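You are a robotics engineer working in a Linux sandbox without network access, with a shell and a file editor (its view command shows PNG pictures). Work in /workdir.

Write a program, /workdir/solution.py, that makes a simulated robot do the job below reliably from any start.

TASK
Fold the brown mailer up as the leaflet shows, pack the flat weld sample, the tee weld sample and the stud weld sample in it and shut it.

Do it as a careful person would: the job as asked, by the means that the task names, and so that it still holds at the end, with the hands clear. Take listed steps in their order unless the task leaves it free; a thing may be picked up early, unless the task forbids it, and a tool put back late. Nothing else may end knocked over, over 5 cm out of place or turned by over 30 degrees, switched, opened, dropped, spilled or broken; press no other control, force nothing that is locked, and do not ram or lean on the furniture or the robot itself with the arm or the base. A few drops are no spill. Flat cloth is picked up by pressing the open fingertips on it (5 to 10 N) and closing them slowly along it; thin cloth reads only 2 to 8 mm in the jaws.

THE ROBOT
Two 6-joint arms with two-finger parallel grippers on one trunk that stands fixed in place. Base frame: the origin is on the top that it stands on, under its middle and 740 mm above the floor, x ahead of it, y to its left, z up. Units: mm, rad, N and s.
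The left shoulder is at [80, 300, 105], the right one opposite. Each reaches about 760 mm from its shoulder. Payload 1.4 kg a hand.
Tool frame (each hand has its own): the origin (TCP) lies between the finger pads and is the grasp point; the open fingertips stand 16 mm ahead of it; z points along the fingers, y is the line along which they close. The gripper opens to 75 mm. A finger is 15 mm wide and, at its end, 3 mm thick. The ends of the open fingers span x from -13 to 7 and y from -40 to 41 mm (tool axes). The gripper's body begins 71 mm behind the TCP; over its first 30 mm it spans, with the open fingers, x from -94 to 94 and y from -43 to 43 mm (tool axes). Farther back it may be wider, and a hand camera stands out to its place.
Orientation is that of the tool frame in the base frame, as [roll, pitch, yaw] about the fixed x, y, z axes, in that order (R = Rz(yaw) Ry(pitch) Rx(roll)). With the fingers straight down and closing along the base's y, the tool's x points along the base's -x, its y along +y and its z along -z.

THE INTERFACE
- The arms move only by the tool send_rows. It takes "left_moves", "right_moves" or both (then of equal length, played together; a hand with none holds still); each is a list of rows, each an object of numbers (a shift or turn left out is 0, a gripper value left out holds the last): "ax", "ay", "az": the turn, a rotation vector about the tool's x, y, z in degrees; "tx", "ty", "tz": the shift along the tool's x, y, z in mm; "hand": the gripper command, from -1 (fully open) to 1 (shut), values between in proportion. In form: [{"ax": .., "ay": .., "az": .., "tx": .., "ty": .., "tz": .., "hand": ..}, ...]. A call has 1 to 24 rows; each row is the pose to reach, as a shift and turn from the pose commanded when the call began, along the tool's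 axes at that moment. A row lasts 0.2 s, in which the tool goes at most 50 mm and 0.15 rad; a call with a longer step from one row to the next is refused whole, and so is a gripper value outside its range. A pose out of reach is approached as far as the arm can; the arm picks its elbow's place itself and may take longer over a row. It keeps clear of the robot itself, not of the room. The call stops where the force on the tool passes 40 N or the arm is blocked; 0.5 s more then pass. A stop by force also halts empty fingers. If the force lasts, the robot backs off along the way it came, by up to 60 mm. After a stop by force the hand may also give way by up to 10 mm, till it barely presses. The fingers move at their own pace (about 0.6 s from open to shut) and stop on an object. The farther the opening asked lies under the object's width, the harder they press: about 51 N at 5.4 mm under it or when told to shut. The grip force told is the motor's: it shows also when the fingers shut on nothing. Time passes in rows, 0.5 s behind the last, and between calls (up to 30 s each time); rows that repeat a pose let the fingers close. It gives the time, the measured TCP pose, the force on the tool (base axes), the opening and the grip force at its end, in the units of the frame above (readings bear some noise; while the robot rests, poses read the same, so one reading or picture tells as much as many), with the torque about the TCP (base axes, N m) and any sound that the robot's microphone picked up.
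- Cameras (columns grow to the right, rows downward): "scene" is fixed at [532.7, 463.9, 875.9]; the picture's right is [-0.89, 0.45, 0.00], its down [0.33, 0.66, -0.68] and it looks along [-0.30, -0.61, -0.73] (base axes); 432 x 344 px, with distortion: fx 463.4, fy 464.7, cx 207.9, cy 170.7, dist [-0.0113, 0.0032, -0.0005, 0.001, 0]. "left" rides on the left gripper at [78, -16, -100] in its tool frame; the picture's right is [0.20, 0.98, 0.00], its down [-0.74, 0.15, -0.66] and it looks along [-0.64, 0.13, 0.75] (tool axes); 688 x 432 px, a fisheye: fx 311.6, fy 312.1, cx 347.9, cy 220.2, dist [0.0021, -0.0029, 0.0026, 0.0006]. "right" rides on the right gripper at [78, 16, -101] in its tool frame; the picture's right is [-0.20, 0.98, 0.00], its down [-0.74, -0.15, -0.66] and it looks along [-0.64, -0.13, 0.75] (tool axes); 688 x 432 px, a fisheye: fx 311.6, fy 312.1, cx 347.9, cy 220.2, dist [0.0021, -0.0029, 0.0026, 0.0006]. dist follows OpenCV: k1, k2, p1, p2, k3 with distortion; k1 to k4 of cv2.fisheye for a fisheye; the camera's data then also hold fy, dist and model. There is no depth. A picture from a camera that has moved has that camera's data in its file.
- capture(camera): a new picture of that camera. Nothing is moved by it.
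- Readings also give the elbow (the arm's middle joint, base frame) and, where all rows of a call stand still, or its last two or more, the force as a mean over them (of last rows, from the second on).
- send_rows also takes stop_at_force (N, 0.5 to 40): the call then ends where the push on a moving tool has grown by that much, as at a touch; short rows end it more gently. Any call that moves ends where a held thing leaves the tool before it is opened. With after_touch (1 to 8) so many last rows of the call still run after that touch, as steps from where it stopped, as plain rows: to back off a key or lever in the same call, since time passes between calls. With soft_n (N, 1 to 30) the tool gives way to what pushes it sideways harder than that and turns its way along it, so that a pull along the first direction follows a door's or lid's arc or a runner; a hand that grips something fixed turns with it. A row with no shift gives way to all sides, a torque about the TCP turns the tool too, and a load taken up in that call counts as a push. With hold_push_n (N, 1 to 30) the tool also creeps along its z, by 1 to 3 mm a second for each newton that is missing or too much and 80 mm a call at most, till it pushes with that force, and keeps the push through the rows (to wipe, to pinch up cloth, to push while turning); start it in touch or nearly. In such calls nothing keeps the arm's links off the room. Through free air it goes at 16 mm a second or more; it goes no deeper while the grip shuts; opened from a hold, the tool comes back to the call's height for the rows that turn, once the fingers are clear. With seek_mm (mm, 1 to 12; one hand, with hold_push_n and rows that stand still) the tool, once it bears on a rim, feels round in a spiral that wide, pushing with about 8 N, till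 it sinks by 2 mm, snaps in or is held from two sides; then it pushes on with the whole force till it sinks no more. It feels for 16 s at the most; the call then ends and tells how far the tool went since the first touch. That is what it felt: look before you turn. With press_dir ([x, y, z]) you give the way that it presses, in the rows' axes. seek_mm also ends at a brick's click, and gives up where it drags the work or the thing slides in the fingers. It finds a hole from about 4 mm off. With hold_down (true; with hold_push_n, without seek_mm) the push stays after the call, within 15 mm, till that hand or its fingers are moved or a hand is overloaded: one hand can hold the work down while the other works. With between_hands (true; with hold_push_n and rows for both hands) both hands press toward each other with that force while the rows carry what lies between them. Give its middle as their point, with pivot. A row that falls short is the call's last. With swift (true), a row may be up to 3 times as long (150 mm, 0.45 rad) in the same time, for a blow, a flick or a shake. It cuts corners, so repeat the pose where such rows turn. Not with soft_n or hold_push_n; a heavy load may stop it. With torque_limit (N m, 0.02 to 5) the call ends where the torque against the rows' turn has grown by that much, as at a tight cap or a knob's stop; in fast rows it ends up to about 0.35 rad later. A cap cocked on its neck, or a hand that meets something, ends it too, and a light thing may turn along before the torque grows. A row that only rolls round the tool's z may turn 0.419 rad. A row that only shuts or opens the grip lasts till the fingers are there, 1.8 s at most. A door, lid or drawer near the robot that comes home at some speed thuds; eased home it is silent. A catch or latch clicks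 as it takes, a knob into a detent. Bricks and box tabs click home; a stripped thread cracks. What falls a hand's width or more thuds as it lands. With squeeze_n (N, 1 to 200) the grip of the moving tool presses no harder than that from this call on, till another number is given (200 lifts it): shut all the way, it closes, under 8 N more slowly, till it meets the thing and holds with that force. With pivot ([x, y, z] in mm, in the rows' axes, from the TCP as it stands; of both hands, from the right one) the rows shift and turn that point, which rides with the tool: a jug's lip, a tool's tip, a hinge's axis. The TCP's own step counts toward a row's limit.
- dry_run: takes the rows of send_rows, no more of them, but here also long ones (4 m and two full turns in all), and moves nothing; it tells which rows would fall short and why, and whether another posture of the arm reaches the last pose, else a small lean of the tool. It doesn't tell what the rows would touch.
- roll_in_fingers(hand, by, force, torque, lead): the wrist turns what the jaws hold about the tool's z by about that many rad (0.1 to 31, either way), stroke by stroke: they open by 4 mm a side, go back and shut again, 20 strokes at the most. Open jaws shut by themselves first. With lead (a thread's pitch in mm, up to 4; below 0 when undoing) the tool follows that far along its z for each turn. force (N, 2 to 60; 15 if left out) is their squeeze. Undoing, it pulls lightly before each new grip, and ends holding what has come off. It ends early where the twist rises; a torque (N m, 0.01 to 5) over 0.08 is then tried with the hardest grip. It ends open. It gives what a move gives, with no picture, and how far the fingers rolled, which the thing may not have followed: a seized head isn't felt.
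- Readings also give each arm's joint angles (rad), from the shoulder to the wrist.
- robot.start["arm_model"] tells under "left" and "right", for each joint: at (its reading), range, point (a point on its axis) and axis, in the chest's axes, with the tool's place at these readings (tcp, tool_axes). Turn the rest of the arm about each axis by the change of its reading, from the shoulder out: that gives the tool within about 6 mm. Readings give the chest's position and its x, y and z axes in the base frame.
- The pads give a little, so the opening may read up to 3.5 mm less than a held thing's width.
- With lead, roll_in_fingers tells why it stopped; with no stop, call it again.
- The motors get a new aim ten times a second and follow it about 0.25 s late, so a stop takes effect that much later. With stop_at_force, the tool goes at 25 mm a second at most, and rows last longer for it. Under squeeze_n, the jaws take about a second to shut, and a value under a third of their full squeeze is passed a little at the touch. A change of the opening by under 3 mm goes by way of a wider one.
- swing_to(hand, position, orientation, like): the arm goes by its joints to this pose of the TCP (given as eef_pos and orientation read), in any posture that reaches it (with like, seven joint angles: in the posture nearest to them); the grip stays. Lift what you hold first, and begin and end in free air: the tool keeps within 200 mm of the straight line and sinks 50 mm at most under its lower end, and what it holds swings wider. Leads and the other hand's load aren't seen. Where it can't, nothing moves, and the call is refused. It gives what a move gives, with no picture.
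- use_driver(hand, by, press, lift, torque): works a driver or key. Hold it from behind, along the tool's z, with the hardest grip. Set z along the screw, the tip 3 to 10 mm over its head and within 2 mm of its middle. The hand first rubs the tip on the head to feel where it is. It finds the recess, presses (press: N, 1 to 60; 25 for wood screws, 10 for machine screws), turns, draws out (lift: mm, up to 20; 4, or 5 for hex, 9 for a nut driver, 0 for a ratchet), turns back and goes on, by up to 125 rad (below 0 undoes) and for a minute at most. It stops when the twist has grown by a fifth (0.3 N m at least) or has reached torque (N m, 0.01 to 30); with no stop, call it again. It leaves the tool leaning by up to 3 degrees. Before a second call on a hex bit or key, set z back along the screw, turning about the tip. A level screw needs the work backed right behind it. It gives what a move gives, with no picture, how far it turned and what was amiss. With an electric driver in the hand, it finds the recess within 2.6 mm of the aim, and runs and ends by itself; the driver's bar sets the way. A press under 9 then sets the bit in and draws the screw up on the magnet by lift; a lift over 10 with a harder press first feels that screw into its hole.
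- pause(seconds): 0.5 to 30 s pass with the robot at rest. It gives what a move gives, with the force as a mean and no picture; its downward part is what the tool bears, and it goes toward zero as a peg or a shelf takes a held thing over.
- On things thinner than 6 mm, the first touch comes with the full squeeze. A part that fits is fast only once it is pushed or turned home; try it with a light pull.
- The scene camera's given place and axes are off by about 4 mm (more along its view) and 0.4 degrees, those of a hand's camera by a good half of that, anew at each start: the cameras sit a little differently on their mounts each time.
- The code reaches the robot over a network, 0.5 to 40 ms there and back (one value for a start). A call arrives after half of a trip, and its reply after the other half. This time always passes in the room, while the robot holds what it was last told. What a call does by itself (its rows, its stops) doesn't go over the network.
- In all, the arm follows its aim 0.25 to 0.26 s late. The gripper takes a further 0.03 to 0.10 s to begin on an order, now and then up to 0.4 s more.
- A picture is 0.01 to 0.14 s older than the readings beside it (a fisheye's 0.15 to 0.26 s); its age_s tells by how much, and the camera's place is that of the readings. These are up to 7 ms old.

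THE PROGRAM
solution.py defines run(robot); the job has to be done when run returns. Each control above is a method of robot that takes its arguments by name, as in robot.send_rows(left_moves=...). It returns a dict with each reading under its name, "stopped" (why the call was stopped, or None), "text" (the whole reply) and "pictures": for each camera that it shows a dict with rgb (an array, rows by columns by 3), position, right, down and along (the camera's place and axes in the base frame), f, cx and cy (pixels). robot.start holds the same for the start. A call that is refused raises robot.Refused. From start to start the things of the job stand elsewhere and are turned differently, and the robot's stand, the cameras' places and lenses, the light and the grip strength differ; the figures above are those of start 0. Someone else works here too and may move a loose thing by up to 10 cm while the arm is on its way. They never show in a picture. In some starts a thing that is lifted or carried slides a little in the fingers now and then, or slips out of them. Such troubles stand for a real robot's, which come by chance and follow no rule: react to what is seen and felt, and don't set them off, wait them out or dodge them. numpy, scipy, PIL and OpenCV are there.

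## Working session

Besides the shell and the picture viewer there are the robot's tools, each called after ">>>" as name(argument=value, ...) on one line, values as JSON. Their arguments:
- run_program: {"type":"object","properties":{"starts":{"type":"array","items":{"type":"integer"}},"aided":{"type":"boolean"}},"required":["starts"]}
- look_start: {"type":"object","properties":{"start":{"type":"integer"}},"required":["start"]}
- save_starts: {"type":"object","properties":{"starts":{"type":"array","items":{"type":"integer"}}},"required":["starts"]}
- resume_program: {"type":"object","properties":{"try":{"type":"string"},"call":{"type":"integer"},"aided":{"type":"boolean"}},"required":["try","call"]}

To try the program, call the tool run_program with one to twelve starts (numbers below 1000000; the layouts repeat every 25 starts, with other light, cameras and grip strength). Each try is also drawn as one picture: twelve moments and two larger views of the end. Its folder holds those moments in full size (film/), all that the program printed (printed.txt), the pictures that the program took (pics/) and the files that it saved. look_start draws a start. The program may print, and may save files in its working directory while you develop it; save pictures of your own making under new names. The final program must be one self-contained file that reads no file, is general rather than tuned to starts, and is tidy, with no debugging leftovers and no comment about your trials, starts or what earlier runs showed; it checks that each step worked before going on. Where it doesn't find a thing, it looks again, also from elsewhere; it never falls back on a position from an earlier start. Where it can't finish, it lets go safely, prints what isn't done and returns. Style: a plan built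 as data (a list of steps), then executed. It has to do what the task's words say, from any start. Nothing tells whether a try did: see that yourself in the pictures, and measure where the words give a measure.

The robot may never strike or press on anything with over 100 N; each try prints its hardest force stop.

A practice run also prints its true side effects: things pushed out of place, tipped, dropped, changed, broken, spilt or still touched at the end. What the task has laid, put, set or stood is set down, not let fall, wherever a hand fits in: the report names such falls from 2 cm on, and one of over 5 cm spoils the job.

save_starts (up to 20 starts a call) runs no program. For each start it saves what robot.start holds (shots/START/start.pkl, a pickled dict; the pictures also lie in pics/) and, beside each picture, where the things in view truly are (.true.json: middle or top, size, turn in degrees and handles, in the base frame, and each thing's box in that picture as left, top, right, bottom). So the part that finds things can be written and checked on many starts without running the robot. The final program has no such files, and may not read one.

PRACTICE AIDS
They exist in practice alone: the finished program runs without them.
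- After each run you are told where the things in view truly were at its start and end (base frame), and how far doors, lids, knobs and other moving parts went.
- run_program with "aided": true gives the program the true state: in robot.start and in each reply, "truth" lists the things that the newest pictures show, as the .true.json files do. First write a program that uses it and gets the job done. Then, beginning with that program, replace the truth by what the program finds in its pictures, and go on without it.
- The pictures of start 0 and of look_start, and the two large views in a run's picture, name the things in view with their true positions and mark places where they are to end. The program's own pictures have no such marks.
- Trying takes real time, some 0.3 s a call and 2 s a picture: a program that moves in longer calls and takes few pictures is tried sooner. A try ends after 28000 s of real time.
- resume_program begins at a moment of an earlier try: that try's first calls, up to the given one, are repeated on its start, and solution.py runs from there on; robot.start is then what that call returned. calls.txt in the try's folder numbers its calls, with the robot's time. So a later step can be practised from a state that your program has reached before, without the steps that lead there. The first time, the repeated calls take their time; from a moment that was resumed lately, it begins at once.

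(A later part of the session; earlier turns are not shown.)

```bash
cd /workdir; cat src/f_eyes.py src/f_samples.py
```

```text
def make_marks():
    """Points along the flat blank's edges: (panel, panel across the edge or -1, x, y, outward x, outward y)."""
    names, marks = list(PANELS), []
    shapes = [np.float32(PANELS[name][3]) for name in names]
    for index, shape in enumerate(shapes):
        corners = shape if cv2.contourArea(shape, True) > 0 else shape[::-1]
        for a, b in zip(corners, np.roll(corners, -1, 0)):
            n, along = int(np.linalg.norm(b - a) / 5), unit(b - a)
            out = np.array([along[1], -along[0]])
            for point in (a + (b - a) * (i + 0.5) / n for i in range(n)):
                across = next((k for k, outline in enumerate(shapes) if k != index
                               and cv2.pointPolygonTest(outline, tuple(point + 3.5 * out), False) >= 0), -1)
                if across < 0 or PANELS[names[across]][0] != names[index]:
                    marks.append((index, across, *point, *out))
    return np.array(marks)


def outline(mailer):
    """Where the marks now are."""
    flat = np.c_[MARKS[:, 2:4], np.full(len(MARKS), CARD / 2), np.ones(len(MARKS))]
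    return np.einsum("nij,nj->ni", mailer.panels[OWNER, :3], flat)


def covered(frames, eye, points):
    """Which points the mailer's panels, in these frames, hide from an eye."""
    hidden = np.zeros(len(points), bool)
    for name, flat in zip(PANELS, np.linalg.inv(frames)):
        start, ends = apply(flat, eye), apply(flat, points)
        part = (CARD / 2 - start[2]) / (ends[:, 2] - start[2] + 1e-9)
        met = (start + part[:, None] * (ends - start))[:, :2]
        inside = (met @ HULLS[name][:, :2].T + HULLS[name][:, 2]).max(1) < 1.5
        hidden |= inside & (part > 0) & (part < 1) & (np.abs(ends[:, 2] - CARD / 2) > 2.5)
    return hidden


def shadowed(spheres, eye, points):
    """Which points these spheres hide from an eye."""
    middles = spheres[:, :3] - eye
    clear = np.linalg.norm(middles, axis=1) > spheres[:, 3] + 22
    lengths = np.linalg.norm(points - eye, axis=1)[:, None]
    reach = (points - eye) / lengths @ middles[clear].T
    miss = (middles[clear] ** 2).sum(1) - reach ** 2
    return ((reach > 0) & (reach < lengths) & (miss < (spheres[clear, 3] + 1.5) ** 2)).any(1)


def nudge(values):
    """A small shift (mm) and turn (degrees) as a frame."""
    return rigid(rotation(np.radians(values[3:])), values[:3])


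def twist(point, axis):
    """Turn and shift at the origin for one degree about an axis."""
    return np.radians(np.r_[axis, np.cross(point, axis)])


def nudges(frame):
    """The twists that go with a nudge's six values in a frame."""
    axes = frame[:3, :3].T
    return np.vstack([np.c_[0 * axes, axes], [twist(frame[:3, 3], axis) for axis in axes]])


MARKS = make_marks()
OWNER, ACROSS = MARKS[:, 0].astype(int), MARKS[:, 1].astype(int)
IS_CREASE = np.array([k >= 0 and PANELS[list(PANELS)[i]][0] == list(PANELS)[k] for i, k in zip(OWNER, ACROSS)])
HANGS_ON = np.array([[hinge in lineage(name) for hinge in HINGES] for name in PANELS])

# What the pictures tell, and how well it is known beforehand (mm, degrees).
UNKNOWNS = {"place": [30, 30, 8], "angles": [0.2] * len(HINGES), "scene": [4] * 3 + [0.4] * 3,
            "shake": [0.3] * 3 + [0.07] * 3}
for side in HANDS:
    UNKNOWNS |= {side: [2] * 3 + [0.25] * 3, side + " joints": [1, 1, 1, 2.7, 2.7, 2.7],
                 side + " play": [0.05, 0.05, 0.05, 0.2, 0.2, 0.2], side + " footing": [50] * 3 + [0.3, 0.4, 0.01]}
FOOTING_PITCH = -0.9
ENDS = np.cumsum([len(spread) for spread in UNKNOWNS.values()])
PART = {name: np.arange(end - len(spread), end) for (name, spread), end in zip(UNKNOWNS.items(), ENDS)}


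class Eyes:
    """A Kalman filter over the mailer's place and folds and the arms' and cameras' errors, fed by edges."""

    def __init__(self, rig):
        self.rig = rig
        self.state = np.zeros(ENDS[-1])
        self.doubt = np.diag(np.concatenate(list(UNKNOWNS.values())) ** 2)
        self.posture = {hand: arm.joints for hand, arm in rig.arms.items()}
        self.random = np.random.default_rng(0)
        self.support = {}
        for hand, arm in rig.arms.items():
            self.state[PART[hand + " footing"][4]] = FOOTING_PITCH
            tcp, twists = self.tool(hand)
            self.measure(arm.tcp[:3, 3] - tcp[:3, 3], (np.cross(twists[:, :3], tcp[:3, 3]) + twists[:, 3:]).T, 1.5)
        self.tell_arms()

    @property
    def mailer(self):
        return Mailer(self.state[PART["place"]], dict(zip(HINGES, self.state[PART["angles"]])))

    def forget(self, indices, values, spreads):
        self.state[indices] = values
        self.doubt[indices, :] = self.doubt[:, indices] = 0
        self.doubt[indices, indices] = np.square(spreads)

    def measure(self, misses, moves, noise):
        """Takes in measurements, given how far the state misses them and how each unknown moves them."""
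        gain = self.doubt @ moves.T @ np.linalg.inv(moves @ self.doubt @ moves.T + noise ** 2 * np.eye(len(misses)))
        self.state += gain @ misses
        self.doubt -= gain @ moves @ self.doubt

    def expect(self, name, angle, spread=8):
        """A crease has been worked and should now stand at about this angle."""
        self.forget([PART["angles"][HINGES.index(name)]], angle, spread)

    def loosen(self, names, spread):
        """These creases may have given a little."""
        for index in (PART["angles"][HINGES.index(name)] for name in names):
            self.doubt[index, index] += spread ** 2

    def spread(self, name):
        index = PART["angles"][HINGES.index(name)]
        return np.sqrt(self.doubt[index, index])

    def disturb(self, mm=3, degrees=1.2):
        """The mailer has been touched, so it may have slid."""
        self.doubt[PART["place"], PART["place"]] += np.square([mm, mm, degrees])

    def carried(self, motion, mm=4, degrees=2):
        """The mailer has gone along with a hand."""
        frame, place = motion @ self.mailer.frame, self.mailer.place
        yaw = np.degrees(np.arctan2(frame[1, 0], frame[0, 0]))
        self.state[PART["place"]] = *frame[:2, 3], place[2] + wrap(yaw - place[2])
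        self.disturb(mm, degrees)

    def tool(self, hand):
        """The tool's true frame, and how each unknown moves it."""
        arm, twists = self.rig.arms[hand], np.zeros((len(self.state), 6))
        errors = np.radians(self.state[PART[hand + " joints"]] + self.state[PART[hand + " play"]])
        tcp, points, axes = arm.chain(arm.joints + errors + arm.sag(arm.joints))
        footing = nudge(self.state[PART[hand + " footing"]])
        twists[PART[hand + " joints"]] = twists[PART[hand + " play"]] = list(map(twist, apply(footing, points), axes))
        twists[PART[hand + " footing"]] = nudges(footing)
        return footing @ tcp, twists

    def camera(self, view, name):
        """The camera's true frame, and how each unknown moves it."""
        frame, twists = view.given, np.zeros((len(self.state), 6))
        if name in HANDS:
            tcp, twists = self.tool(name)
            frame = tcp @ inverse(self.rig.arms[name].tcp) @ frame
        frame = frame @ nudge(self.state[PART[name]] + self.state[PART["shake"]])
        twists[PART[name]] = twists[PART["shake"]] = nudges(frame)
        return frame, twists

    def edges(self, view, name, panels=np.ones(len(PANELS), bool)):
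        """The mailer's edges that should show: points, their pixels and how the unknowns move these."""
        mailer, (camera, twists) = self.mailer, self.camera(view, name)
        frames, eye = mailer.panels, camera[:3, 3]
        own, next_to = frames[OWNER], frames[ACROSS]
        flat = np.c_[MARKS[:, 2:4], np.full(len(MARKS), CARD / 2), np.ones(len(MARKS))]
        points, beside = (np.einsum("nij,nj->ni", f, flat)[:, :3] for f in (own, next_to))
        out, face = np.einsum("nij,nj->ni", own[:, :3, :2], MARKS[:, 4:]), own[:, :3, 2]
        along, sight = np.cross(face, out), eye - points
        front, next_front = (np.sign((sight * f[:, :3, 2]).sum(1))[:, None] for f in (own, next_to))
        bend = np.degrees(np.arccos((face * next_to[:, :3, 2]).sum(1).clip(-1, 1)))
        narrow = np.array([panel[:3] in ("top", "inn") for panel in PANELS])[OWNER]
        scored = IS_CREASE & (bend < 10) & (front[:, 0] > 0) & ~narrow
        folded = IS_CREASE & (bend > 30)
        cut = ~IS_CREASE & ((ACROSS < 0) | (np.linalg.norm(points - beside, axis=1) > 6))
        thick = cut & ((sight * out).sum(1) > 0)
        lift = np.where(folded[:, None], (front * face + next_front * next_to[:, :3, 2]) * 0.75, front * face)
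        points = points + CARD / 2 * lift * ~thick[:, None]

        def pixels(p):
            return view.pixels(apply(inverse(camera), p))

        at = pixels(points)
        flow = np.stack([pixels(points + step) - at for step in np.eye(3)], -1)
        tangent = np.einsum("nij,nj->ni", flow, along)
        scale = view.focus[0] / np.linalg.norm(sight, axis=1)
        normals = tangent[:, ::-1] * (1, -1) / np.linalg.norm(tangent, axis=1)[:, None]
        pull = np.einsum("ni,nij->nj", normals, flow)
        widths = thick * CARD * np.abs((pull * face).sum(1)) + scored * 6 * np.abs((pull * out).sum(1))
        shown = ((scored & (widths > 3) | folded | cut) & (view.sample(view.usable, at) > 0.9) & (points[:, 2] > -1)
                 & (np.linalg.norm(tangent, axis=1) > 0.35 * scale) & panels[OWNER])
        for side in "+-":
            if mailer.angles["top" + side] + mailer.angles["inner" + side] > 150:
                shown &= ~np.isin(OWNER, [list(PANELS).index(wall + " ear" + side) for wall in ("front", "back")])
                shown &= ~(cut & (OWNER == list(PANELS).index("inner" + side)))
        shown[shown] = ~covered(frames, eye, points[shown]) & ~shadowed(view.blockers, eye, points[shown])
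        wrench = np.c_[np.cross(points, pull), pull]
        moves = -wrench @ twists.T
        moves[:, PART["place"]] = np.c_[pull[:, :2], wrench @ twist(mailer.frame[:3, 3], UP)]
        creases = [mailer.crease(hinge) for hinge in HINGES]
        moves[:, PART["angles"]] = wrench @ np.array([twist(c[:3, 3], -c[:3, 1]) for c in creases]).T * HANGS_ON[OWNER]
        noise = np.hypot(0.7, scale * np.select([cut, scored], [0.4, 0.7], 1.2))
        return SimpleNamespace(**{key: value[shown] for key, value in dict(
            points=points, out=out, at=at, normals=normals, widths=widths, scored=scored, cut=cut, moves=moves,
            noise=noise, owner=OWNER).items()})

    @staticmethod
    def matches(view, edges, windows):
        """For each edge point the four strongest edges across it: their offsets in pixels and strengths."""
        offsets = np.arange(-windows.max() - 1, windows.max() + 1.1, 0.5)
        normals = edges.normals[:, None]
        line = edges.at[:, None] + normals * offsets[:, None]
        half = normals * np.maximum(edges.widths, 2)[:, None, None] / 2

        tangents = normals[..., ::-1] * (1, -1)

        def slope(pixels, blur):
            return sum(view.slope(pixels + k * tangents, normals, blur) for k in (-2, 0, 2)) / 3

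        def band(fall, rise):
            return np.sqrt(np.maximum(-fall, 0) * np.maximum(rise, 0))

        step = np.abs(slope(line, 0.9)) / 0.1
        score = band(slope(line - half, 2.5), slope(line + half, 2.5))
        flutes = np.sort([band(*(view.slope(line + side * 0.8 * half + k * tangents, normals, 0.9) for side in (-1, 1)))
                          for k in (-4, -2, 0, 2, 4)], axis=0)[-2] / np.where(edges.widths < 3, 0.07, 0.14)[:, None]
        thick = np.maximum(flutes, np.minimum(step, np.where(edges.widths < 3, 1.2, 0.5)[:, None]))
        strength = np.where(edges.scored[:, None], np.minimum(score / 0.022, 1 + score),
                            np.where(edges.widths[:, None] > 1, thick, step)) * view.sample(view.usable, line)
        peaks = (strength >= maximum_filter1d(strength, 7)) & (strength > 0.45) & (np.abs(offsets) < windows[:, None])
        best = np.argsort(-strength * peaks, axis=1)[:, :4]
        return offsets[best], np.take_along_axis(np.minimum(strength, 1.3) / 1.3 * peaks, best, 1)

    def roughly(self, view, name, prior, share):
        """Draws many guesses at the unknowns and closes in on those that put most edges on edges."""
        edges = self.edges(view, name)
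        values, vectors = np.linalg.eigh(self.doubt)
        root = vectors * np.sqrt(values.clip(1e-9))
        _, sizes, ways = np.linalg.svd(edges.moves @ root, full_matrices=False)
        ways = ways[:max(1, (sizes > 5).sum())].T
        effect = np.float32(edges.moves @ root @ ways)
        lead = ways.T @ np.linalg.solve(root, self.state - prior)
        offsets, strengths = map(np.float32, self.matches(
            view, edges, (3 * share * np.linalg.norm(effect, axis=1) + 4).clip(0, 70)))
        guesses = self.random.normal(0, 1.2 * share, (2500, ways.shape[1]))
        for _ in range(7):
            moved = np.float32(guesses) @ effect.T
            blur = np.maximum(0.3 * moved.std(0), 1.5)
            fit = np.max([s / (1 + ((moved - o) / blur) ** 2) for o, s in zip(offsets.T, strengths.T)], 0)
            order = np.argsort(((guesses + lead) ** 2).sum(1) - fit.sum(1))[:40]
            best = guesses[order]
            guesses = best[self.random.integers(0, 40, 900) * self.random.integers(1, 41, 900) // 40]
            guesses = guesses + self.random.normal(0, 0.6 / np.sqrt(40), (900, 40)) @ (best - best.mean(0))
        self.state += root @ ways @ best[:10].mean(0)

    def swing(self, view, name, hinge, prior):
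        """Tries a crease at all its likely angles and keeps the one that puts most edges on edges."""
        index, spread = PART["angles"][HINGES.index(hinge)], self.spread(hinge)
        loose = [k for k, h in enumerate(HINGES) if self.spread(h) > 4 and h not in lineage(hinge)]
        counted = HANGS_ON[:, HINGES.index(hinge)] & ~HANGS_ON[:, loose].any(1)
        best = []
        for angle in prior[index] + np.arange(-3.5 * spread, 3.5 * spread, 2.5):
            self.state[index] = angle
            edges = self.edges(view, name, counted)
            support = -((angle - prior[index]) / spread) ** 2 / 2
            if len(edges.at):
                offsets, strengths = self.matches(view, edges, 3 * edges.noise + 1)
                support += np.sum((strengths / (1 + (offsets / (2 * edges.noise[:, None])) ** 2)).max(1) - 0.3)
            best.append((support, angle))
        self.state[index] = max(best)[1]

    def finely(self, view, name, prior, window):
        """One robust least-squares step. Gives the edges, which of them were found, and the new doubt."""
        edges = self.edges(view, name)
        offsets, strengths = self.matches(view, edges, window * edges.noise + 1)
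        nearest = (strengths / (1 + (offsets / window) ** 2)).argmax(1)[:, None]
        offsets, strengths = (np.take_along_axis(a, nearest, 1)[:, 0] for a in (offsets, strengths))
        known, step = np.linalg.inv(self.doubt), np.zeros(len(prior))
        for slack in (window / 2, window / 3, 1):
            misses = (offsets - edges.moves @ step) / edges.noise
            weights = strengths / (1 + (misses / slack) ** 2) ** 2
            share = np.bincount(edges.owner, np.abs(misses) + 9 * (strengths == 0) < 2 * slack)[edges.owner]
            weights *= (share > 0.45 * np.bincount(edges.owner)[edges.owner] + 2) / (2 * edges.noise) ** 2
            doubt = np.linalg.inv(known + edges.moves.T * weights @ edges.moves)
            step = doubt @ (edges.moves.T @ (weights * offsets) + known @ (prior - self.state))
        self.state += step
        return edges, (strengths > 0) & (np.abs(misses) < 1.5), (doubt + doubt.T) / 2

    def fit(self, view, name, prior, share=1.0):
        """Fits the mailer to a picture. Gives False, and is back at the prior, where it doesn't match."""
        loose = [hinge for hinge in HINGES if self.spread(hinge) > 4]
        stages = [(self.roughly, prior, share), (self.roughly, prior, 0.35 * share)]
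        stages += [(self.swing, hinge, prior) for hinge in loose]
        for stage, *values in stages + [(self.finely, prior, window) for window in (5, 3, 2.5)]:
            if len(self.edges(view, name).at) < 30:
                self.state = prior
                return False
            result = stage(view, name, *values)
        edges, found, doubt = result
        self.support = {panel: (found[edges.owner == k].sum(), (edges.owner == k).sum())
                        for k, panel in enumerate(PANELS)}
        if np.average(found, weights=1 + 2 * edges.cut) < 0.66:
            self.state = prior
            return False
        self.doubt = doubt
        return True

    def search(self, view, name, mm, degrees):
        """Looks for the mailer far from where it was, in a plan view of the picture."""
        camera, mailer, cell = self.camera(view, name)[0], self.mailer, 3
        points = outline(mailer)
        along = np.einsum("nij,nj->ni", mailer.panels[OWNER, :3, :2], MARKS[:, :3:-1] * (-1, 1))
        use = ((ACROSS < 0) | IS_CREASE & (points[:, 2] > 20)) & (np.abs(along[:, 2]) < 0.3)
        use &= ~covered(mailer.panels, camera[:3, 3], points)
        arms, along, layers = (points - mailer.frame[:3, 3])[use], along[use], np.round(points[use, 2] / 12)
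        n, margin = mm // cell, 310 // cell
        steps = np.arange(-n - margin, n + margin + 1) * cell
        ground = np.stack(np.meshgrid(steps + mailer.place[0], steps + mailer.place[1], indexing="ij"), -1)
        maps = {}
        for layer in np.unique(layers):
            plane = np.dstack([ground, np.full(ground.shape[:2], 12 * layer + 2)])
            at = view.pixels(apply(inverse(camera), plane))
            level = cv2.GaussianBlur(view.sample(view.level, at), (0, 0), 0.9)
            usable = cv2.erode(view.sample(view.usable, at), np.ones((5, 5), np.uint8))
            dx, dy = np.gradient(level)
            for k in range(12):
                across, lengthwise = (np.abs(dx * cosd(15 * k + a) + dy * sind(15 * k + a)) for a in (90, 0))
                edge = np.float32(np.minimum((across - lengthwise) / 0.04, 1).clip(0) * usable)
                edge = cv2.dilate(edge, np.ones((3, 3), np.uint8))
                maps[layer, k] = edge - cv2.blur(edge, (15, 15))
        best = []
        for yaw in np.arange(-degrees, degrees + 1, 3):
            cells = np.round(apply(turn(UP, yaw), arms)[:, :2] / cell).astype(int) + margin
            bins = np.round((np.degrees(np.arctan2(along[:, 1], along[:, 0])) + yaw) / 15).astype(int) % 12
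            score = sum(maps[layer, k][i:i + 2 * n + 1, j:j + 2 * n + 1]
                        for (i, j), layer, k in list(zip(cells, layers, bins))[::2])
            i, j = np.unravel_index(score.argmax(), score.shape)
            best.append((score.max(), (i - n) * cell, (j - n) * cell, yaw))
        return mailer.place + max(best)[1:]

    def locate(self, view, name, mm, degrees):
        """Fits the mailer to a picture after a wide search. A small shift is put down to the camera."""
        state, doubt = self.state.copy(), self.doubt.copy()
        place = self.search(view, name, mm, degrees)
        self.state[PART["place"]] = place
        moves = self.edges(view, name).moves
        seen = moves @ (self.state - state)
        step = np.linalg.solve(np.linalg.inv(doubt) + moves.T @ moves / 900, moves.T @ seen / 900)
        if step @ np.linalg.solve(doubt, step) + np.sum((seen - moves @ step) ** 2) / 900 < (50 if self.unaimed(name) else 16):
            self.state, prior = state + step, state
        else:
            self.forget(PART["place"], place, [30, 30, 8])
            prior = self.state.copy()
        if self.fit(view, name, prior, 0.5 if self.unaimed(name) else 0.25):
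            return True
        self.state, self.doubt = state, doubt
        return False

    def unaimed(self, name):
        return name in HANDS and np.trace(self.doubt[np.ix_(*[PART[name + " joints"]] * 2)]) > 18

    def see_fingers(self, view, hand):
        """Learns from the open fingertips' pixels how the camera sits on its hand."""
        arm = self.rig.arms[hand]
        for sign in (-1, 1):
            tip = apply(inverse(view.given) @ arm.tcp, (6.5, sign * (arm.width / 2 + 1.5), 15.5))
            mount = self.state[PART[hand]]
            at = [view.pixels(apply(inverse(nudge(mount + step)), tip)) for step in np.vstack([np.zeros(6), np.eye(6)])]
            seen = view.fingertip(at[0])
            if seen is not None:
                moves = np.zeros((2, len(self.state)))
                moves[:, PART[hand]] = (at[1:] - at[0]).T
                self.measure(seen - at[0], moves, 0.7)

    def age(self, name):
        """Lets the passing errors fade as the arm moves, and the folded creases creep."""
        self.forget(PART["shake"], 0, UNKNOWNS["shake"])
        bent = PART["angles"][np.abs(self.state[PART["angles"]]) > 3]
        self.doubt[bent, bent] += 1
        if name in HANDS:
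            joints, play = self.rig.arms[name].joints, PART[name + " play"]
            kept = np.exp(-np.linalg.norm(joints - self.posture[name]) / 0.8)
            self.posture[name] = joints
            self.state[play] *= kept
            self.doubt[play, :] *= kept
            self.doubt[:, play] *= kept
            self.doubt[play, play] += (1 - kept ** 2) * np.square(UNKNOWNS[name + " play"])

    def tell_arms(self):
        self.rig.mailer = self.mailer
        for hand, arm in self.rig.arms.items():
            before = arm.tip()
            arm.offsets = np.radians(self.state[PART[hand + " joints"]] + self.state[PART[hand + " play"]])
            arm.footing = nudge(self.state[PART[hand + " footing"]])
            arm.goal = arm.tip() @ inverse(before) @ arm.goal

    def take(self, name):
        self.rig.wait(0.5)
        self.age(name)
        return View(self.rig.robot.capture(camera=name)["pictures"][name], self.rig.spheres())

    def look(self, name):
        """Takes a picture and fits the mailer to it. Gives whether that worked."""
        view = self.take(name)
        seen = not self.unaimed(name) and self.fit(view, name, self.state.copy()) or self.locate(view, name, 120, 30)
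        self.tell_arms()
        return seen

# ---------------------------------------------------------------- the samples
# Sample frames: origin under the middle, x along the bar, the tee's stem or the stud's shank, z up.

def block(x0, x1, half_width, z0, z1):
    return np.array([(x, y, z) for x in (x0, x1) for y in (-half_width, half_width) for z in (z0, z1)], float)


def rod(x0, x1, radius, z):
    return np.array([(x, radius * cosd(a), z + radius * sind(a)) for x in (x0, x1) for a in range(0, 360, 36)])


SOLIDS = {"flat": [block(-50, 50, 15, 0, 16)],
          "tee": [block(-22, -12, 25, 0, 18), block(-12, 22, 5, 0, 18)],
          "stud": [block(-29, -21, 19, 0, 21), rod(-21, 21, 6.5, 10.5), rod(21, 29, 10.5, 10.5)]}
# name: (width in the jaws, weight in N, where along it the jaws take it)
SAMPLES = {"flat": (30, 3.7, 0), "tee": (10, 1.2, 9), "stud": (13, 0.9, 0)}
```

```bash
cd /workdir; cat src/g_job.py
```

```text
# ---------------------------------------------------------------- folding

ALONG = np.array([0.0, 1.0, 0.0])
# name: (creases, length, how far inside the crease the card is pinned, where along it that may be, the hand's lean)
FLAPS = {"front": (["front"], 61, 11, (25, -25, 50, -50), 0)}
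for side, sign in (("+", 1), ("-", -1)):
    FLAPS |= {"back ear" + side: (["back ear" + side], 48, 12, (-5 * sign, -sign), 0),
              "inner" + side: (["top" + side, "inner" + side], 59.3, 2, [32 * sign], -16 * sign)}


def astride(crease, at, tilt, width, inside):
    """The inner fingertip on the parent panel by a crease, the jaws spanning the flap, tilted over it."""
    return crease @ shift(-inside, at, CARD / 2) @ fold(tilt) @ pose((width / 2, 0, 0), -UP, ALONG)


def clasp(crease, at, angle, radius):
    """The jaws about a flap, pointing at its crease."""
    return crease @ shift(0, at, 0) @ fold(angle) @ pose((radius, 0, 0), (-1, 0, 0), ALONG)


def path(here, goal):
    """Frames on the way from one place on the table to another."""
    way = np.r_[np.subtract(goal, here)[:2], wrap(goal[2] - here[2])]
    return [planar(*(here + way * part)) for part in np.linspace(0, 1, 7)]


def on_ridge(mailer, side, outer, top, inner, tilt):
    """The closed fingertips flat on the crease above a side's inner wall, the hand tilted outward."""
    sign = int(side + "1")
    wall = mailer.but({"outer" + side: outer, "top" + side: top, "inner" + side: inner}).flap("inner" + side)
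    out, _, up = (mailer.crease("outer" + side) @ fold(-tilt) @ turn((1, 0, 0), 5 * sign))[:3, :3].T
    return pose(apply(wall, (6.5, -8 * sign, -CARD / 2)) + 5.5 * out, -up, -out)


def over_side(mailer, side, outer, bend, depth=34):
    """The jaws over a side whose two walls are bent against each other, leaning clear of the lid; and their opening."""
    wall = mailer.but({"outer" + side: outer, "top" + side: bend / 2, "inner" + side: bend / 2}).flap("inner" + side)
    tilt = 90 - max(bend, 90) / 2
    out, _, up = (mailer.crease("outer" + side) @ fold(-tilt))[:3, :3].T
    finger, width = apply(wall, (depth, (depth / 2 - 23) * int(side + "1"), -CARD / 2)), 9 + 2 * depth * sind(tilt)
    return pose(finger + out * width / 2, -up, -mailer.frame[:3, 1]) @ turn(ALONG, -33), width


def curl(crease, angle, radius, lean, facing, behind):
    """One fingertip pushes a flap round, the other is some way behind its parent panel; and the jaws' opening."""
    x, _, z = apply(fold(angle), (radius, 0, -CARD / 2))
    pad = z - np.clip((90 - angle) / 10, 0, 3)
    width = max(pad, 10) + CARD + behind
    point = (x + 5.5 * abs(sind(lean)), 0, pad - width / 2)
    return crease @ pose(point, (-cosd(lean), sind(lean), 0), facing * np.sign(lean) * ALONG), width


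def lower_lid(mailer, sign, lid, reach):
    """The jaws over the lid's front crease, with the tuck flap bent back to clear the front wall; and their opening."""
    mailer = mailer.but({"back": 90, "lid": lid, "tuck": 113})
    _, front, z = apply(inverse(mailer.frame) @ mailer.flap("tuck"), (reach, 0, -CARD / 2))
    _, y, top = apply(inverse(mailer.frame) @ mailer.crease("tuck"), (0, 0, -CARD / 2))
    back, out = y + (top - z) * sind(lid) / cosd(lid), np.array([sign, 0.0, 0.0])
    return mailer.frame @ pose(20 * out + (0, (front + back) / 2, z + 2.7), -UP * cosd(30) - out * sind(30), -out), back - front


class Job:
    def __init__(self, robot):
        self.rig = Rig(robot)
        self.eyes = Eyes(self.rig)
        self.eyes.state[PART["place"]] = 300, 0, 0

    @property
    def mailer(self):
        return self.eyes.mailer

    def see(self, hand):
        """Looks at the mailer from where a hand stands, else from farther back and with the fixed camera."""
        rig, eyes, here = self.rig, self.eyes, self.rig.arms[hand].goal
        if eyes.look(hand):
            return
        rig.move(hand, [here @ shift(z=-45)], push=rig.push[hand], rest=1)
        eyes.disturb(8, 4)
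        eyes.loosen([name for name, angle in self.mailer.angles.items() if angle > 10 or name == "lid"], 4.1)
        if not (eyes.look(hand) or eyes.look("scene") and eyes.look(hand)):
            raise Trouble("the mailer isn't where it was")

    def approach(self, hand, where, width=None, **options):
        """Goes to a pose near the mailer and looks, until the pose that follows from the look is at hand."""
        rig = self.rig
        for _ in range(3):
            rig.travel(hand, where(), width, **options)
            self.see(hand)
            mm, degrees = apart(rig.arms[hand].goal, where())
            if mm < 25 and degrees < 12:
                return
        rig.travel(hand, where(), width, **options)

    def find_mailer(self):
        eyes = self.eyes
        for hand in HANDS:
            eyes.see_fingers(View(self.rig.robot.start["pictures"][hand]), hand)
        if not eyes.locate(eyes.take("scene"), "scene", 480, 180):
            raise Trouble("the mailer isn't to be seen")

    def survey(self, hand):
        """Looks at the mailer from several sides, which shows how far the arm's readings are off."""
        rig, base = self.rig, self.rig.arms[hand].points[0] * (1, 1, 0)
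        for roll, tilt, back in ((0, 8, 70), (80, 12, 60), (0, 35, 200), (-80, 12, 60)):
            aim = apply(self.mailer.frame, (0, 40, 0))
            ahead = unit(aim - base)
            facing = apply(turn(UP, roll), ahead)
            away = aim - back * facing - base
            reaches = sorted(range(220, 500, 40), key=lambda reach: abs(reach - np.linalg.norm(away)))
            tips = (pose(base + unit(away) * reach + 130 * UP, ahead * sind(lean) - UP * cosd(lean), -facing)
                    for reach in reaches for lean in (tilt, tilt + 12))
            tip = next((tip for tip in tips if rig.room(hand, [tip], width=75) > 12), None)
            if tip is not None:
                rig.make_way(hand, [tip])
                rig.travel(hand, tip, 75, over=120)
                self.eyes.look(hand)

    def drag(self, goal, slack=12):
        """Takes the mailer to a place by its front wall, unless it is there. Gives whether it did."""
        here = self.mailer.place
        way = np.r_[np.subtract(goal, here)[:2], wrap(goal[2] - here[2])]
        if np.hypot(*way[:2]) < slack and abs(way[2]) < slack / 3:
            return False
        if abs(way[2]) > 115:
            return self.drag(here + way / 2) and self.drag(goal, slack)
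        hand = self.take_by_front(goal)
        self.rig.grip(hand, 50)
        self.rig.rise(hand, 90)
        return True

    def take_by_front(self, goal, hands=HANDS, spots=(25, -25, 48, -48)):
        """Grips the front wall and takes the mailer to a place. Gives the hand, which holds on."""
        rig, places = self.rig, path(self.mailer.place, goal)
        holds = {at: clasp(CREASE["front"], at, 90, 38) for at in spots}
        hand, at, flip = rig.choose({at: [place @ hold for place in places] for at, hold in holds.items()}, hands)
        rig.make_way(hand, [place @ holds[at] @ flip for place in places], self.swept(places))
        rig.travel(hand, shift(z=50) @ places[0] @ holds[at] @ flip, 60)
        self.see(hand)
        radius = self.grab(hand, self.mailer.crease("front") @ shift(y=at), flip, self.mailer.angles["front"], 61)
        if not 1 < rig.arms[hand].width < 4.5:
            raise Trouble("the %s hand has missed the front wall" % hand)
        hold = clasp(CREASE["front"], at, 90, radius) @ flip
        before = rig.arms[hand].tip()
        rig.move(hand, [shift(z=2) @ place @ hold for place in places[1:]] + [places[-1] @ hold], mm=22, degrees=5,
                 rest=1)
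        self.eyes.carried(rig.arms[hand].tip() @ inverse(before))
        self.eyes.tell_arms()
        return hand

    def hold_front(self, hand, goal):
        """Takes the mailer to a place by its front wall and holds it down there."""
        self.take_by_front(goal, [hand], [48 * self.rig.arms[hand].side])
        self.rig.move(hand, [self.rig.arms[hand].tip()], push=-14 * UP, rest=1)

    def raise_flap(self, name, wanted, place=None, hands=HANDS):
        """Prises a flat flap up with one hand and creases it, so that it stands by itself."""
        rig, (names, length, inside, spots, lean) = self.rig, FLAPS[name]
        ends, hand = (151, 143, 132, 120) if wanted > 32 else (90,), None

        def bent():
            return sum(self.mailer.angles[n] for n in names)

        for attempt in range(8):
            if bent() > wanted:
                return
            if place and self.drag(place, 22) or not hand:
                crease = self.mailer.crease(name)
                ways = {(at, end): [tip @ turn(ALONG, lean) for tip in (
                    astride(crease, at, -3, 75, inside), astride(crease, at, 46, 55, inside),
                    clasp(crease, at, 90, length - 20), clasp(crease, at, end, length - 20))]
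                    for end in ends if end > wanted + 55 for at in spots}
                hand, (at, end), flip = rig.choose(ways, hands, names)
                rig.make_way(hand, [tip @ flip for tip in ways[at, end]])
                flip = turn(ALONG, lean) @ flip
                rig.travel(hand, shift(z=70) @ astride(crease, at, 0, 75, 10) @ flip, 75)
                self.see(hand)
            crease = self.mailer.but(dict.fromkeys(names, 0)).crease(name) @ shift(y=at)
            if bent() < 32:
                guess = self.prise(hand, crease, flip, bent(), length, inside)
                self.eyes.loosen(names[:-1], 3)
            else:
                guess = self.overfold(hand, crease, flip, bent(), length, end)
            self.eyes.expect(name, guess, 8 if guess < 60 else 14)
            if name == "front" and guess > 70:
                for ear in ("front ear+", "front ear-"):
                    self.eyes.expect(ear, -12, 5)
            self.eyes.disturb(5, 1.5)
            rig.move(hand, [shift(z=45 + 0.5 * guess) @ astride(crease, 0, 0, 75, 5) @ flip], 75)
            self.see(hand)
        raise Trouble("the %s doesn't stay up" % name)

    def prise(self, hand, crease, flip, angle, length, inside):
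        """One finger pins the card by the crease and the other lifts the flap's edge. Gives the likely set."""
        rig, arm, down = self.rig, self.rig.arms[hand], -19 * UP
        reach = length * cosd(angle)
        inside = min(inside, 69.5 - reach)
        opening = min(75, reach + inside + 7)

        def at(tilt, width):
            return astride(crease, 0, tilt, width, inside) @ flip

        rig.move(hand, [shift(z=10 + length * sind(angle)) @ at(-3, opening)], opening, rest=1)
        rig.settle(hand)
        rig.move(hand, [shift(z=3) @ at(-3, opening)], mm=8)
        rig.move(hand, [at(-3, opening)], push=down, mm=4, rest=1)
        shut = reach - 18
        rig.grip(hand, shut, 14 if angle < 12 else 10)
        for tilt in (20, 33, 46) if angle < 12 else (25, 46):
            rig.move(hand, [at(tilt, arm.width)], push=down, degrees=3)
            if arm.width < shut + 4:
                break
        else:
            rig.wait(6)
        rig.move(hand, [arm.goal], push=0.4 * down)
        widths = np.linspace(arm.width, 75, int((75 - arm.width) / 4) + 2)[1:]
        rig.move(hand, [at(tilt, width) for width in widths], widths, push=0.4 * down, rest=1, squeeze_n=200)
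        rig.move(hand, [shift(z=15) @ at(tilt, 75)])
        return 0.6 * (angle + tilt) - 3

    def grab(self, hand, crease, flip, angle, length):
        """Closes the rising jaws on a slanting flap's end, which stands it up. Gives the radius of the grip."""
        rig, arm, angle = self.rig, self.rig.arms[hand], min(angle, 88)

        def at(slant, overlap):
            tip = length * sind(slant) - overlap
            middle = (tip * cosd(slant) / sind(slant) + length * cosd(slant)) / 2
            return crease @ pose((middle, 0, tip), -UP, ALONG) @ flip

        height = max(4, length * sind(angle) - 22)
        slants = np.linspace(angle, 90, 60)
        spans = 2.5 + (length * sind(slants) - height) * cosd(slants) / sind(slants)
        overlap = length * sind(angle) - height
        rig.move(hand, [shift(z=overlap + 8) @ at(angle, overlap), at(angle, overlap)],
                 np.clip(spans[0] + 24, 42, 75), rest=1)
        width = rig.grip(hand, max(0, spans[0] - 9), 9)
        slant = slants[np.abs(spans - width).argmin()]
        overlap = min(26, length * sind(slant) - height)
        widths = np.linspace(max(width, 3), 3, int(width / 3.5) + 2)[1:]
        tips = [at(np.degrees(np.arctan2(overlap, width - 3)), overlap) for width in widths]
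        rig.move(hand, tips, np.maximum(widths - 5, 0), mm=8, squeeze_n=16)
        for _ in range(3):
            if not 3.4 < rig.grip(hand, 0) < 12:
                break
            rig.move(hand, [shift(z=3) @ arm.goal], rest=1)
            overlap -= 3
        return length - overlap

    def overfold(self, hand, crease, flip, angle, length, end):
        """Folds a flap far over between the jaws and holds it till its crease has set. Gives the likely set."""
        rig = self.rig
        radius = self.grab(hand, crease, flip, angle, length)
        caught = 1.2 < rig.arms[hand].width < 3.9
        if caught:
            arc = [clasp(crease, 0, a, radius) @ flip for a in np.linspace(90, end, 5)]
            rig.move(hand, arc[1:], degrees=5.1)
            rig.wait(14)
            rig.move(hand, arc[-2::-1], degrees=7.7)
        rig.grip(hand, 50)
        rig.rise(hand, length + 15)
        return 0.58 * end if caught else angle + 5

    def pin(self, hand, side):
        """Holds the mailer down with a hand's closed fingertips on a flat side."""
        rig, out, width = self.rig, np.array([int(side + "1"), 0.0, 0.0]), 0
        spot = pose(128 * out + (0, 20, CARD + 2), -UP * cosd(28) - out * sind(28), out)
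        rig.rise(other(hand), OVER)
        rig.make_way(hand, [self.mailer.frame @ spot])
        rig.travel(hand, shift(z=90) @ self.mailer.frame @ spot, width)
        self.see(hand)
        rig.move(hand, [shift(z=14) @ self.mailer.frame @ spot], rest=1)
        rig.settle(hand)
        rig.move(hand, [shift(z=3) @ self.mailer.frame @ spot], mm=8)
        rig.move(hand, [self.mailer.frame @ spot], push=-22 * UP, mm=4, rest=1)

    def unpin(self, hand):
        rig = self.rig
        if rig.arms[hand].width > 1:
            rig.move(hand, [rig.arms[hand].goal])
            rig.grip(hand, 30)
            rig.move(hand, [rig.arms[hand].goal @ shift(z=-55)])
        rig.rise(hand, OVER)
        self.eyes.disturb()

    def take_hold(self, hand, hold, width, name):
        """Comes in along the fingers and grips a panel, at a pose that is worked out anew after a look."""
        rig = self.rig
        rig.make_way(hand, [hold()])
        self.approach(hand, lambda: hold() @ shift(z=-60), width)
        rig.move(hand, [hold() @ shift(z=-32)], rest=1)
        rig.settle(hand)
        rig.move(hand, [hold()], mm=16, rest=1)
        if not 1 < rig.grip(hand, 0) < 6:
            raise Trouble("the %s hand has missed the %s" % (hand, name))

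    def ear_hold(self, wall, side, lean, facing, angles):
        """The jaws about an ear, leaning away from its wall."""
        mailer = self.mailer.but(angles)
        ear, up = mailer.flap(wall + " ear" + side), mailer.flap(wall)[:3, 0]
        out = ear[:3, 0]
        point = ear[:3, 3] + (27 * out if wall == "back" else 31 * out + 9 * up)
        return pose(point, -up * cosd(lean) - out * sind(lean), facing * out)

    def fold_ear(self, hand, side):
        """Grips a front ear from above and turns it in far enough to stay square to its wall."""
        rig, name = self.rig, "front ear" + side

        def hold(angle=None):
            return self.ear_hold("front", side, 22, 1, {name: max(0, self.mailer.angles[name]) if angle is None else angle})

        self.take_hold(hand, hold, 50, name)
        rig.move(hand, [hold(angle) for angle in np.linspace(max(0, self.mailer.angles[name]), 153, 10)[1:]], degrees=7.7)
        rig.wait(14)
        rig.move(hand, [hold(angle) for angle in np.linspace(153, 92, 5)[1:]], degrees=7.7, rest=1)
        rig.grip(hand, 24)
        self.eyes.expect(name, 88)
        self.eyes.loosen(["front"], 2)
        self.eyes.disturb(2, 1)
        rig.rise(hand, 110)
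        self.see(hand)

    def hold_back(self, hand, side):
        """Stands the back wall up by an ear and holds the mailer down with it."""
        rig, name = self.rig, "back ear" + side

        def hold(*angles):
            return self.ear_hold("back", side, 45, 1, dict(zip(("back", name), angles)))

        rig.make_way(hand, [hold(angle, 88) for angle in (0, 45, 90)])
        self.take_hold(hand, hold, 40, name)
        rig.move(hand, [hold(angle, 88) for angle in np.linspace(self.mailer.angles["back"], 90, 8)[1:]], push=-6 * UP,
                 degrees=5)
        rig.move(hand, [hold(90, 76)], push=-16 * UP, rest=1)
        self.eyes.expect("back", 89, 3)
        self.eyes.expect(name, 77, 3)
        self.eyes.disturb(4, 3)
        self.eyes.tell_arms()

    def side_at(self, side, outer, inner):
        """The inner wall's frame, for the outer wall's angle and the fold between the two."""
        return self.mailer.but({"outer" + side: outer, "top" + side: 0, "inner" + side: inner}).flap("inner" + side)

    def hoist(self, hand, side):
        """Grips a side's raised edge and stands the outer wall against the ears."""
        rig, name, at = self.rig, "inner" + side, -10 * int(side + "1")
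        flip = turn(UP, 180 * (side == "+")) @ turn(ALONG, -28)
        names, length = FLAPS[name][:2]
        rig.travel(hand, shift(z=80) @ astride(self.mailer.crease("top" + side), at, 0, 75, 0) @ flip, 75)
        self.see(hand)
        rig.settle(hand)
        angle = sum(self.mailer.angles[n] for n in names)
        crease = self.mailer.but(dict.fromkeys(names, 0)).crease(name) @ shift(y=at)
        grip = clasp(np.eye(4), at, 0, self.grab(hand, crease, flip, angle, length)) @ flip
        if 1.2 < rig.arms[hand].width < 3.9:
            inward = -crease[:3, 0]
            rig.move(hand, [self.side_at(side, a, 90 - 1.08 * a) @ grip for a in (15, 30, 50, 65, 78)],
                     push=2 * inward, mm=12)
            rig.wait(6)
            rig.move(hand, [self.side_at(side, a, 90 - 1.08 * a) @ grip for a in (63, 48)], mm=15)
            self.eyes.expect("outer" + side, 43)
        self.eyes.expect(name, 36, 7)
        self.eyes.disturb(2, 2)
        rig.grip(hand, 50)
        rig.move(hand, [rig.arms[hand].goal @ shift(z=-50)])
        self.see(hand)

    def press_ridge(self, hand, side):
        """Pushes a side upright with the closed fingertips and bears down on it, which folds its narrow top."""
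        rig, mailer = self.rig, self.mailer
        out = mailer.crease("outer" + side)[:3, 0]
        outer, top, inner = (mailer.angles[name + side] for name in ("outer", "top", "inner"))
        rig.travel(hand, shift(*(22 * out)) @ on_ridge(mailer, side, outer, top, inner, 38), 0, over=135)
        rig.settle(hand)
        rig.move(hand, [on_ridge(mailer, side, a, top, inner, 38) for a in np.linspace(outer, 90, 5)], mm=10, rest=1)
        rig.settle(hand)
        for top, tilt, down, inward in ((2, 30, 6, 2), (7, 24, 12, 5), (25, 20, 16, 7), (45, 16, 16, 7),
                                        (65, 12, 14, 5), (85, 9, 14, 3)):
            tip = on_ridge(mailer, side, 90, top, 90 - tilt - top, tilt)
            rig.move(hand, [tip], push=-inward * out - down * UP, degrees=4, rest=1)
        rig.wait(8)
        rig.move(hand, [shift(z=10) @ tip, shift(*(30 * out + 60 * UP)) @ tip])
        self.eyes.expect("outer" + side, 52, 5)
        self.eyes.loosen(["back ear" + side, "front ear" + side], 3)
        self.eyes.expect("top" + side, 46, 6)
        self.eyes.loosen(["inner" + side], 5)
        self.eyes.disturb(2, 1)
        self.see(hand)

    def roll_in(self, hand, side):
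        """Closes the jaws over a side, which rolls its inner wall in, and strokes it down till its tab clicks home."""
        rig, mailer = self.rig, self.mailer
        out = mailer.crease("outer" + side)[:3, 0]
        outer, bend = mailer.angles["outer" + side], mailer.angles["top" + side] + mailer.angles["inner" + side]
        lifting = [over_side(mailer, side, *angles) for angles in np.linspace((outer, bend), (89, 92), 3)]
        rig.travel(hand, shift(*(12 * out + 15 * UP)) @ lifting[0][0], lifting[0][1], over=135)
        rig.settle(hand)
        closing = [over_side(mailer, side, 90, bend, np.interp(bend, (125, 160), (34, 50)))
                   for bend in np.linspace(98, 180, 13)]
        rig.sounds.clear()
        rig.move(hand, *zip(*lifting), mm=10, rest=1)
        rig.move(hand, *zip(*closing), rest=1)
        high = over_side(mailer, side, 90, 180, 38)[0]
        for squeeze in (4, 6, 9):
            rig.grip(hand, 0)
            rig.grip(hand, 13)
            rig.move(hand, [high], rest=1)
            rig.grip(hand, 0, squeeze)
            rig.move(hand, [shift(z=-1) @ high, shift(z=-7) @ high], push=-1.2 * squeeze * UP, mm=2, rest=2)
            rig.move(hand, [rig.arms[hand].goal])
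            if "click" in rig.sounds:
                break
            rig.move(hand, [closing[-1][0]], 16)
        rig.grip(hand, 0)
        for name, angle in (("outer", 90), ("top", 82), ("inner", 98)):
            self.eyes.expect(name + side, angle, 2)
        self.eyes.disturb(3, 2)

    def seat(self, hand, side):
        """Bears down on a rolled side with the closed fingertips, so that its tab clicks into the slot."""
        rig, out = self.rig, np.array([int(side + "1"), 0.0, 0.0])
        tip = self.mailer.frame @ pose(81 * out + (0, -8, 63), -UP * cosd(8) - out * sind(8), -out)
        rig.make_way(hand, [tip])
        rig.travel(hand, shift(z=20) @ tip, 0, over=110)
        rig.settle(hand)
        rig.sounds.clear()
        rig.move(hand, [shift(z=4) @ tip], mm=8)
        for force in (10, 18, 26):
            rig.move(hand, [tip], push=-force * UP, mm=2, rest=2)
        rig.rise(hand, 100)
        for name, angle in (("top", 84), ("inner", 96)):
            self.eyes.expect(name + side, angle, 2)

    def shift_held(self, hand, goal):
        """Takes the mailer to a place by the side that a hand holds, and holds it down there."""
        rig, arm, here = self.rig, self.rig.arms[hand], self.mailer.place
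        self.eyes.look(hand)
        places = path(here, goal)
        hold = inverse(places[0]) @ arm.goal
        rig.make_way(hand, [place @ hold for place in places], self.swept(places))
        before = arm.tip()
        rig.move(hand, [shift(z=1.5) @ place @ hold for place in places], mm=22, degrees=5)
        rig.move(hand, [places[-1] @ hold], push=-14 * UP, rest=1)
        self.eyes.carried(arm.tip() @ inverse(before), 2, 1)
        self.eyes.tell_arms()

    def swept(self, places):
        """The points that the mailer's tall parts pass, as spheres."""
        tall = apply(inverse(self.mailer.frame), [point for point in outline(self.mailer) if point[2] > 40])[::4]
        return np.vstack([np.c_[apply(place, tall), np.zeros(len(tall))] for place in places])
```

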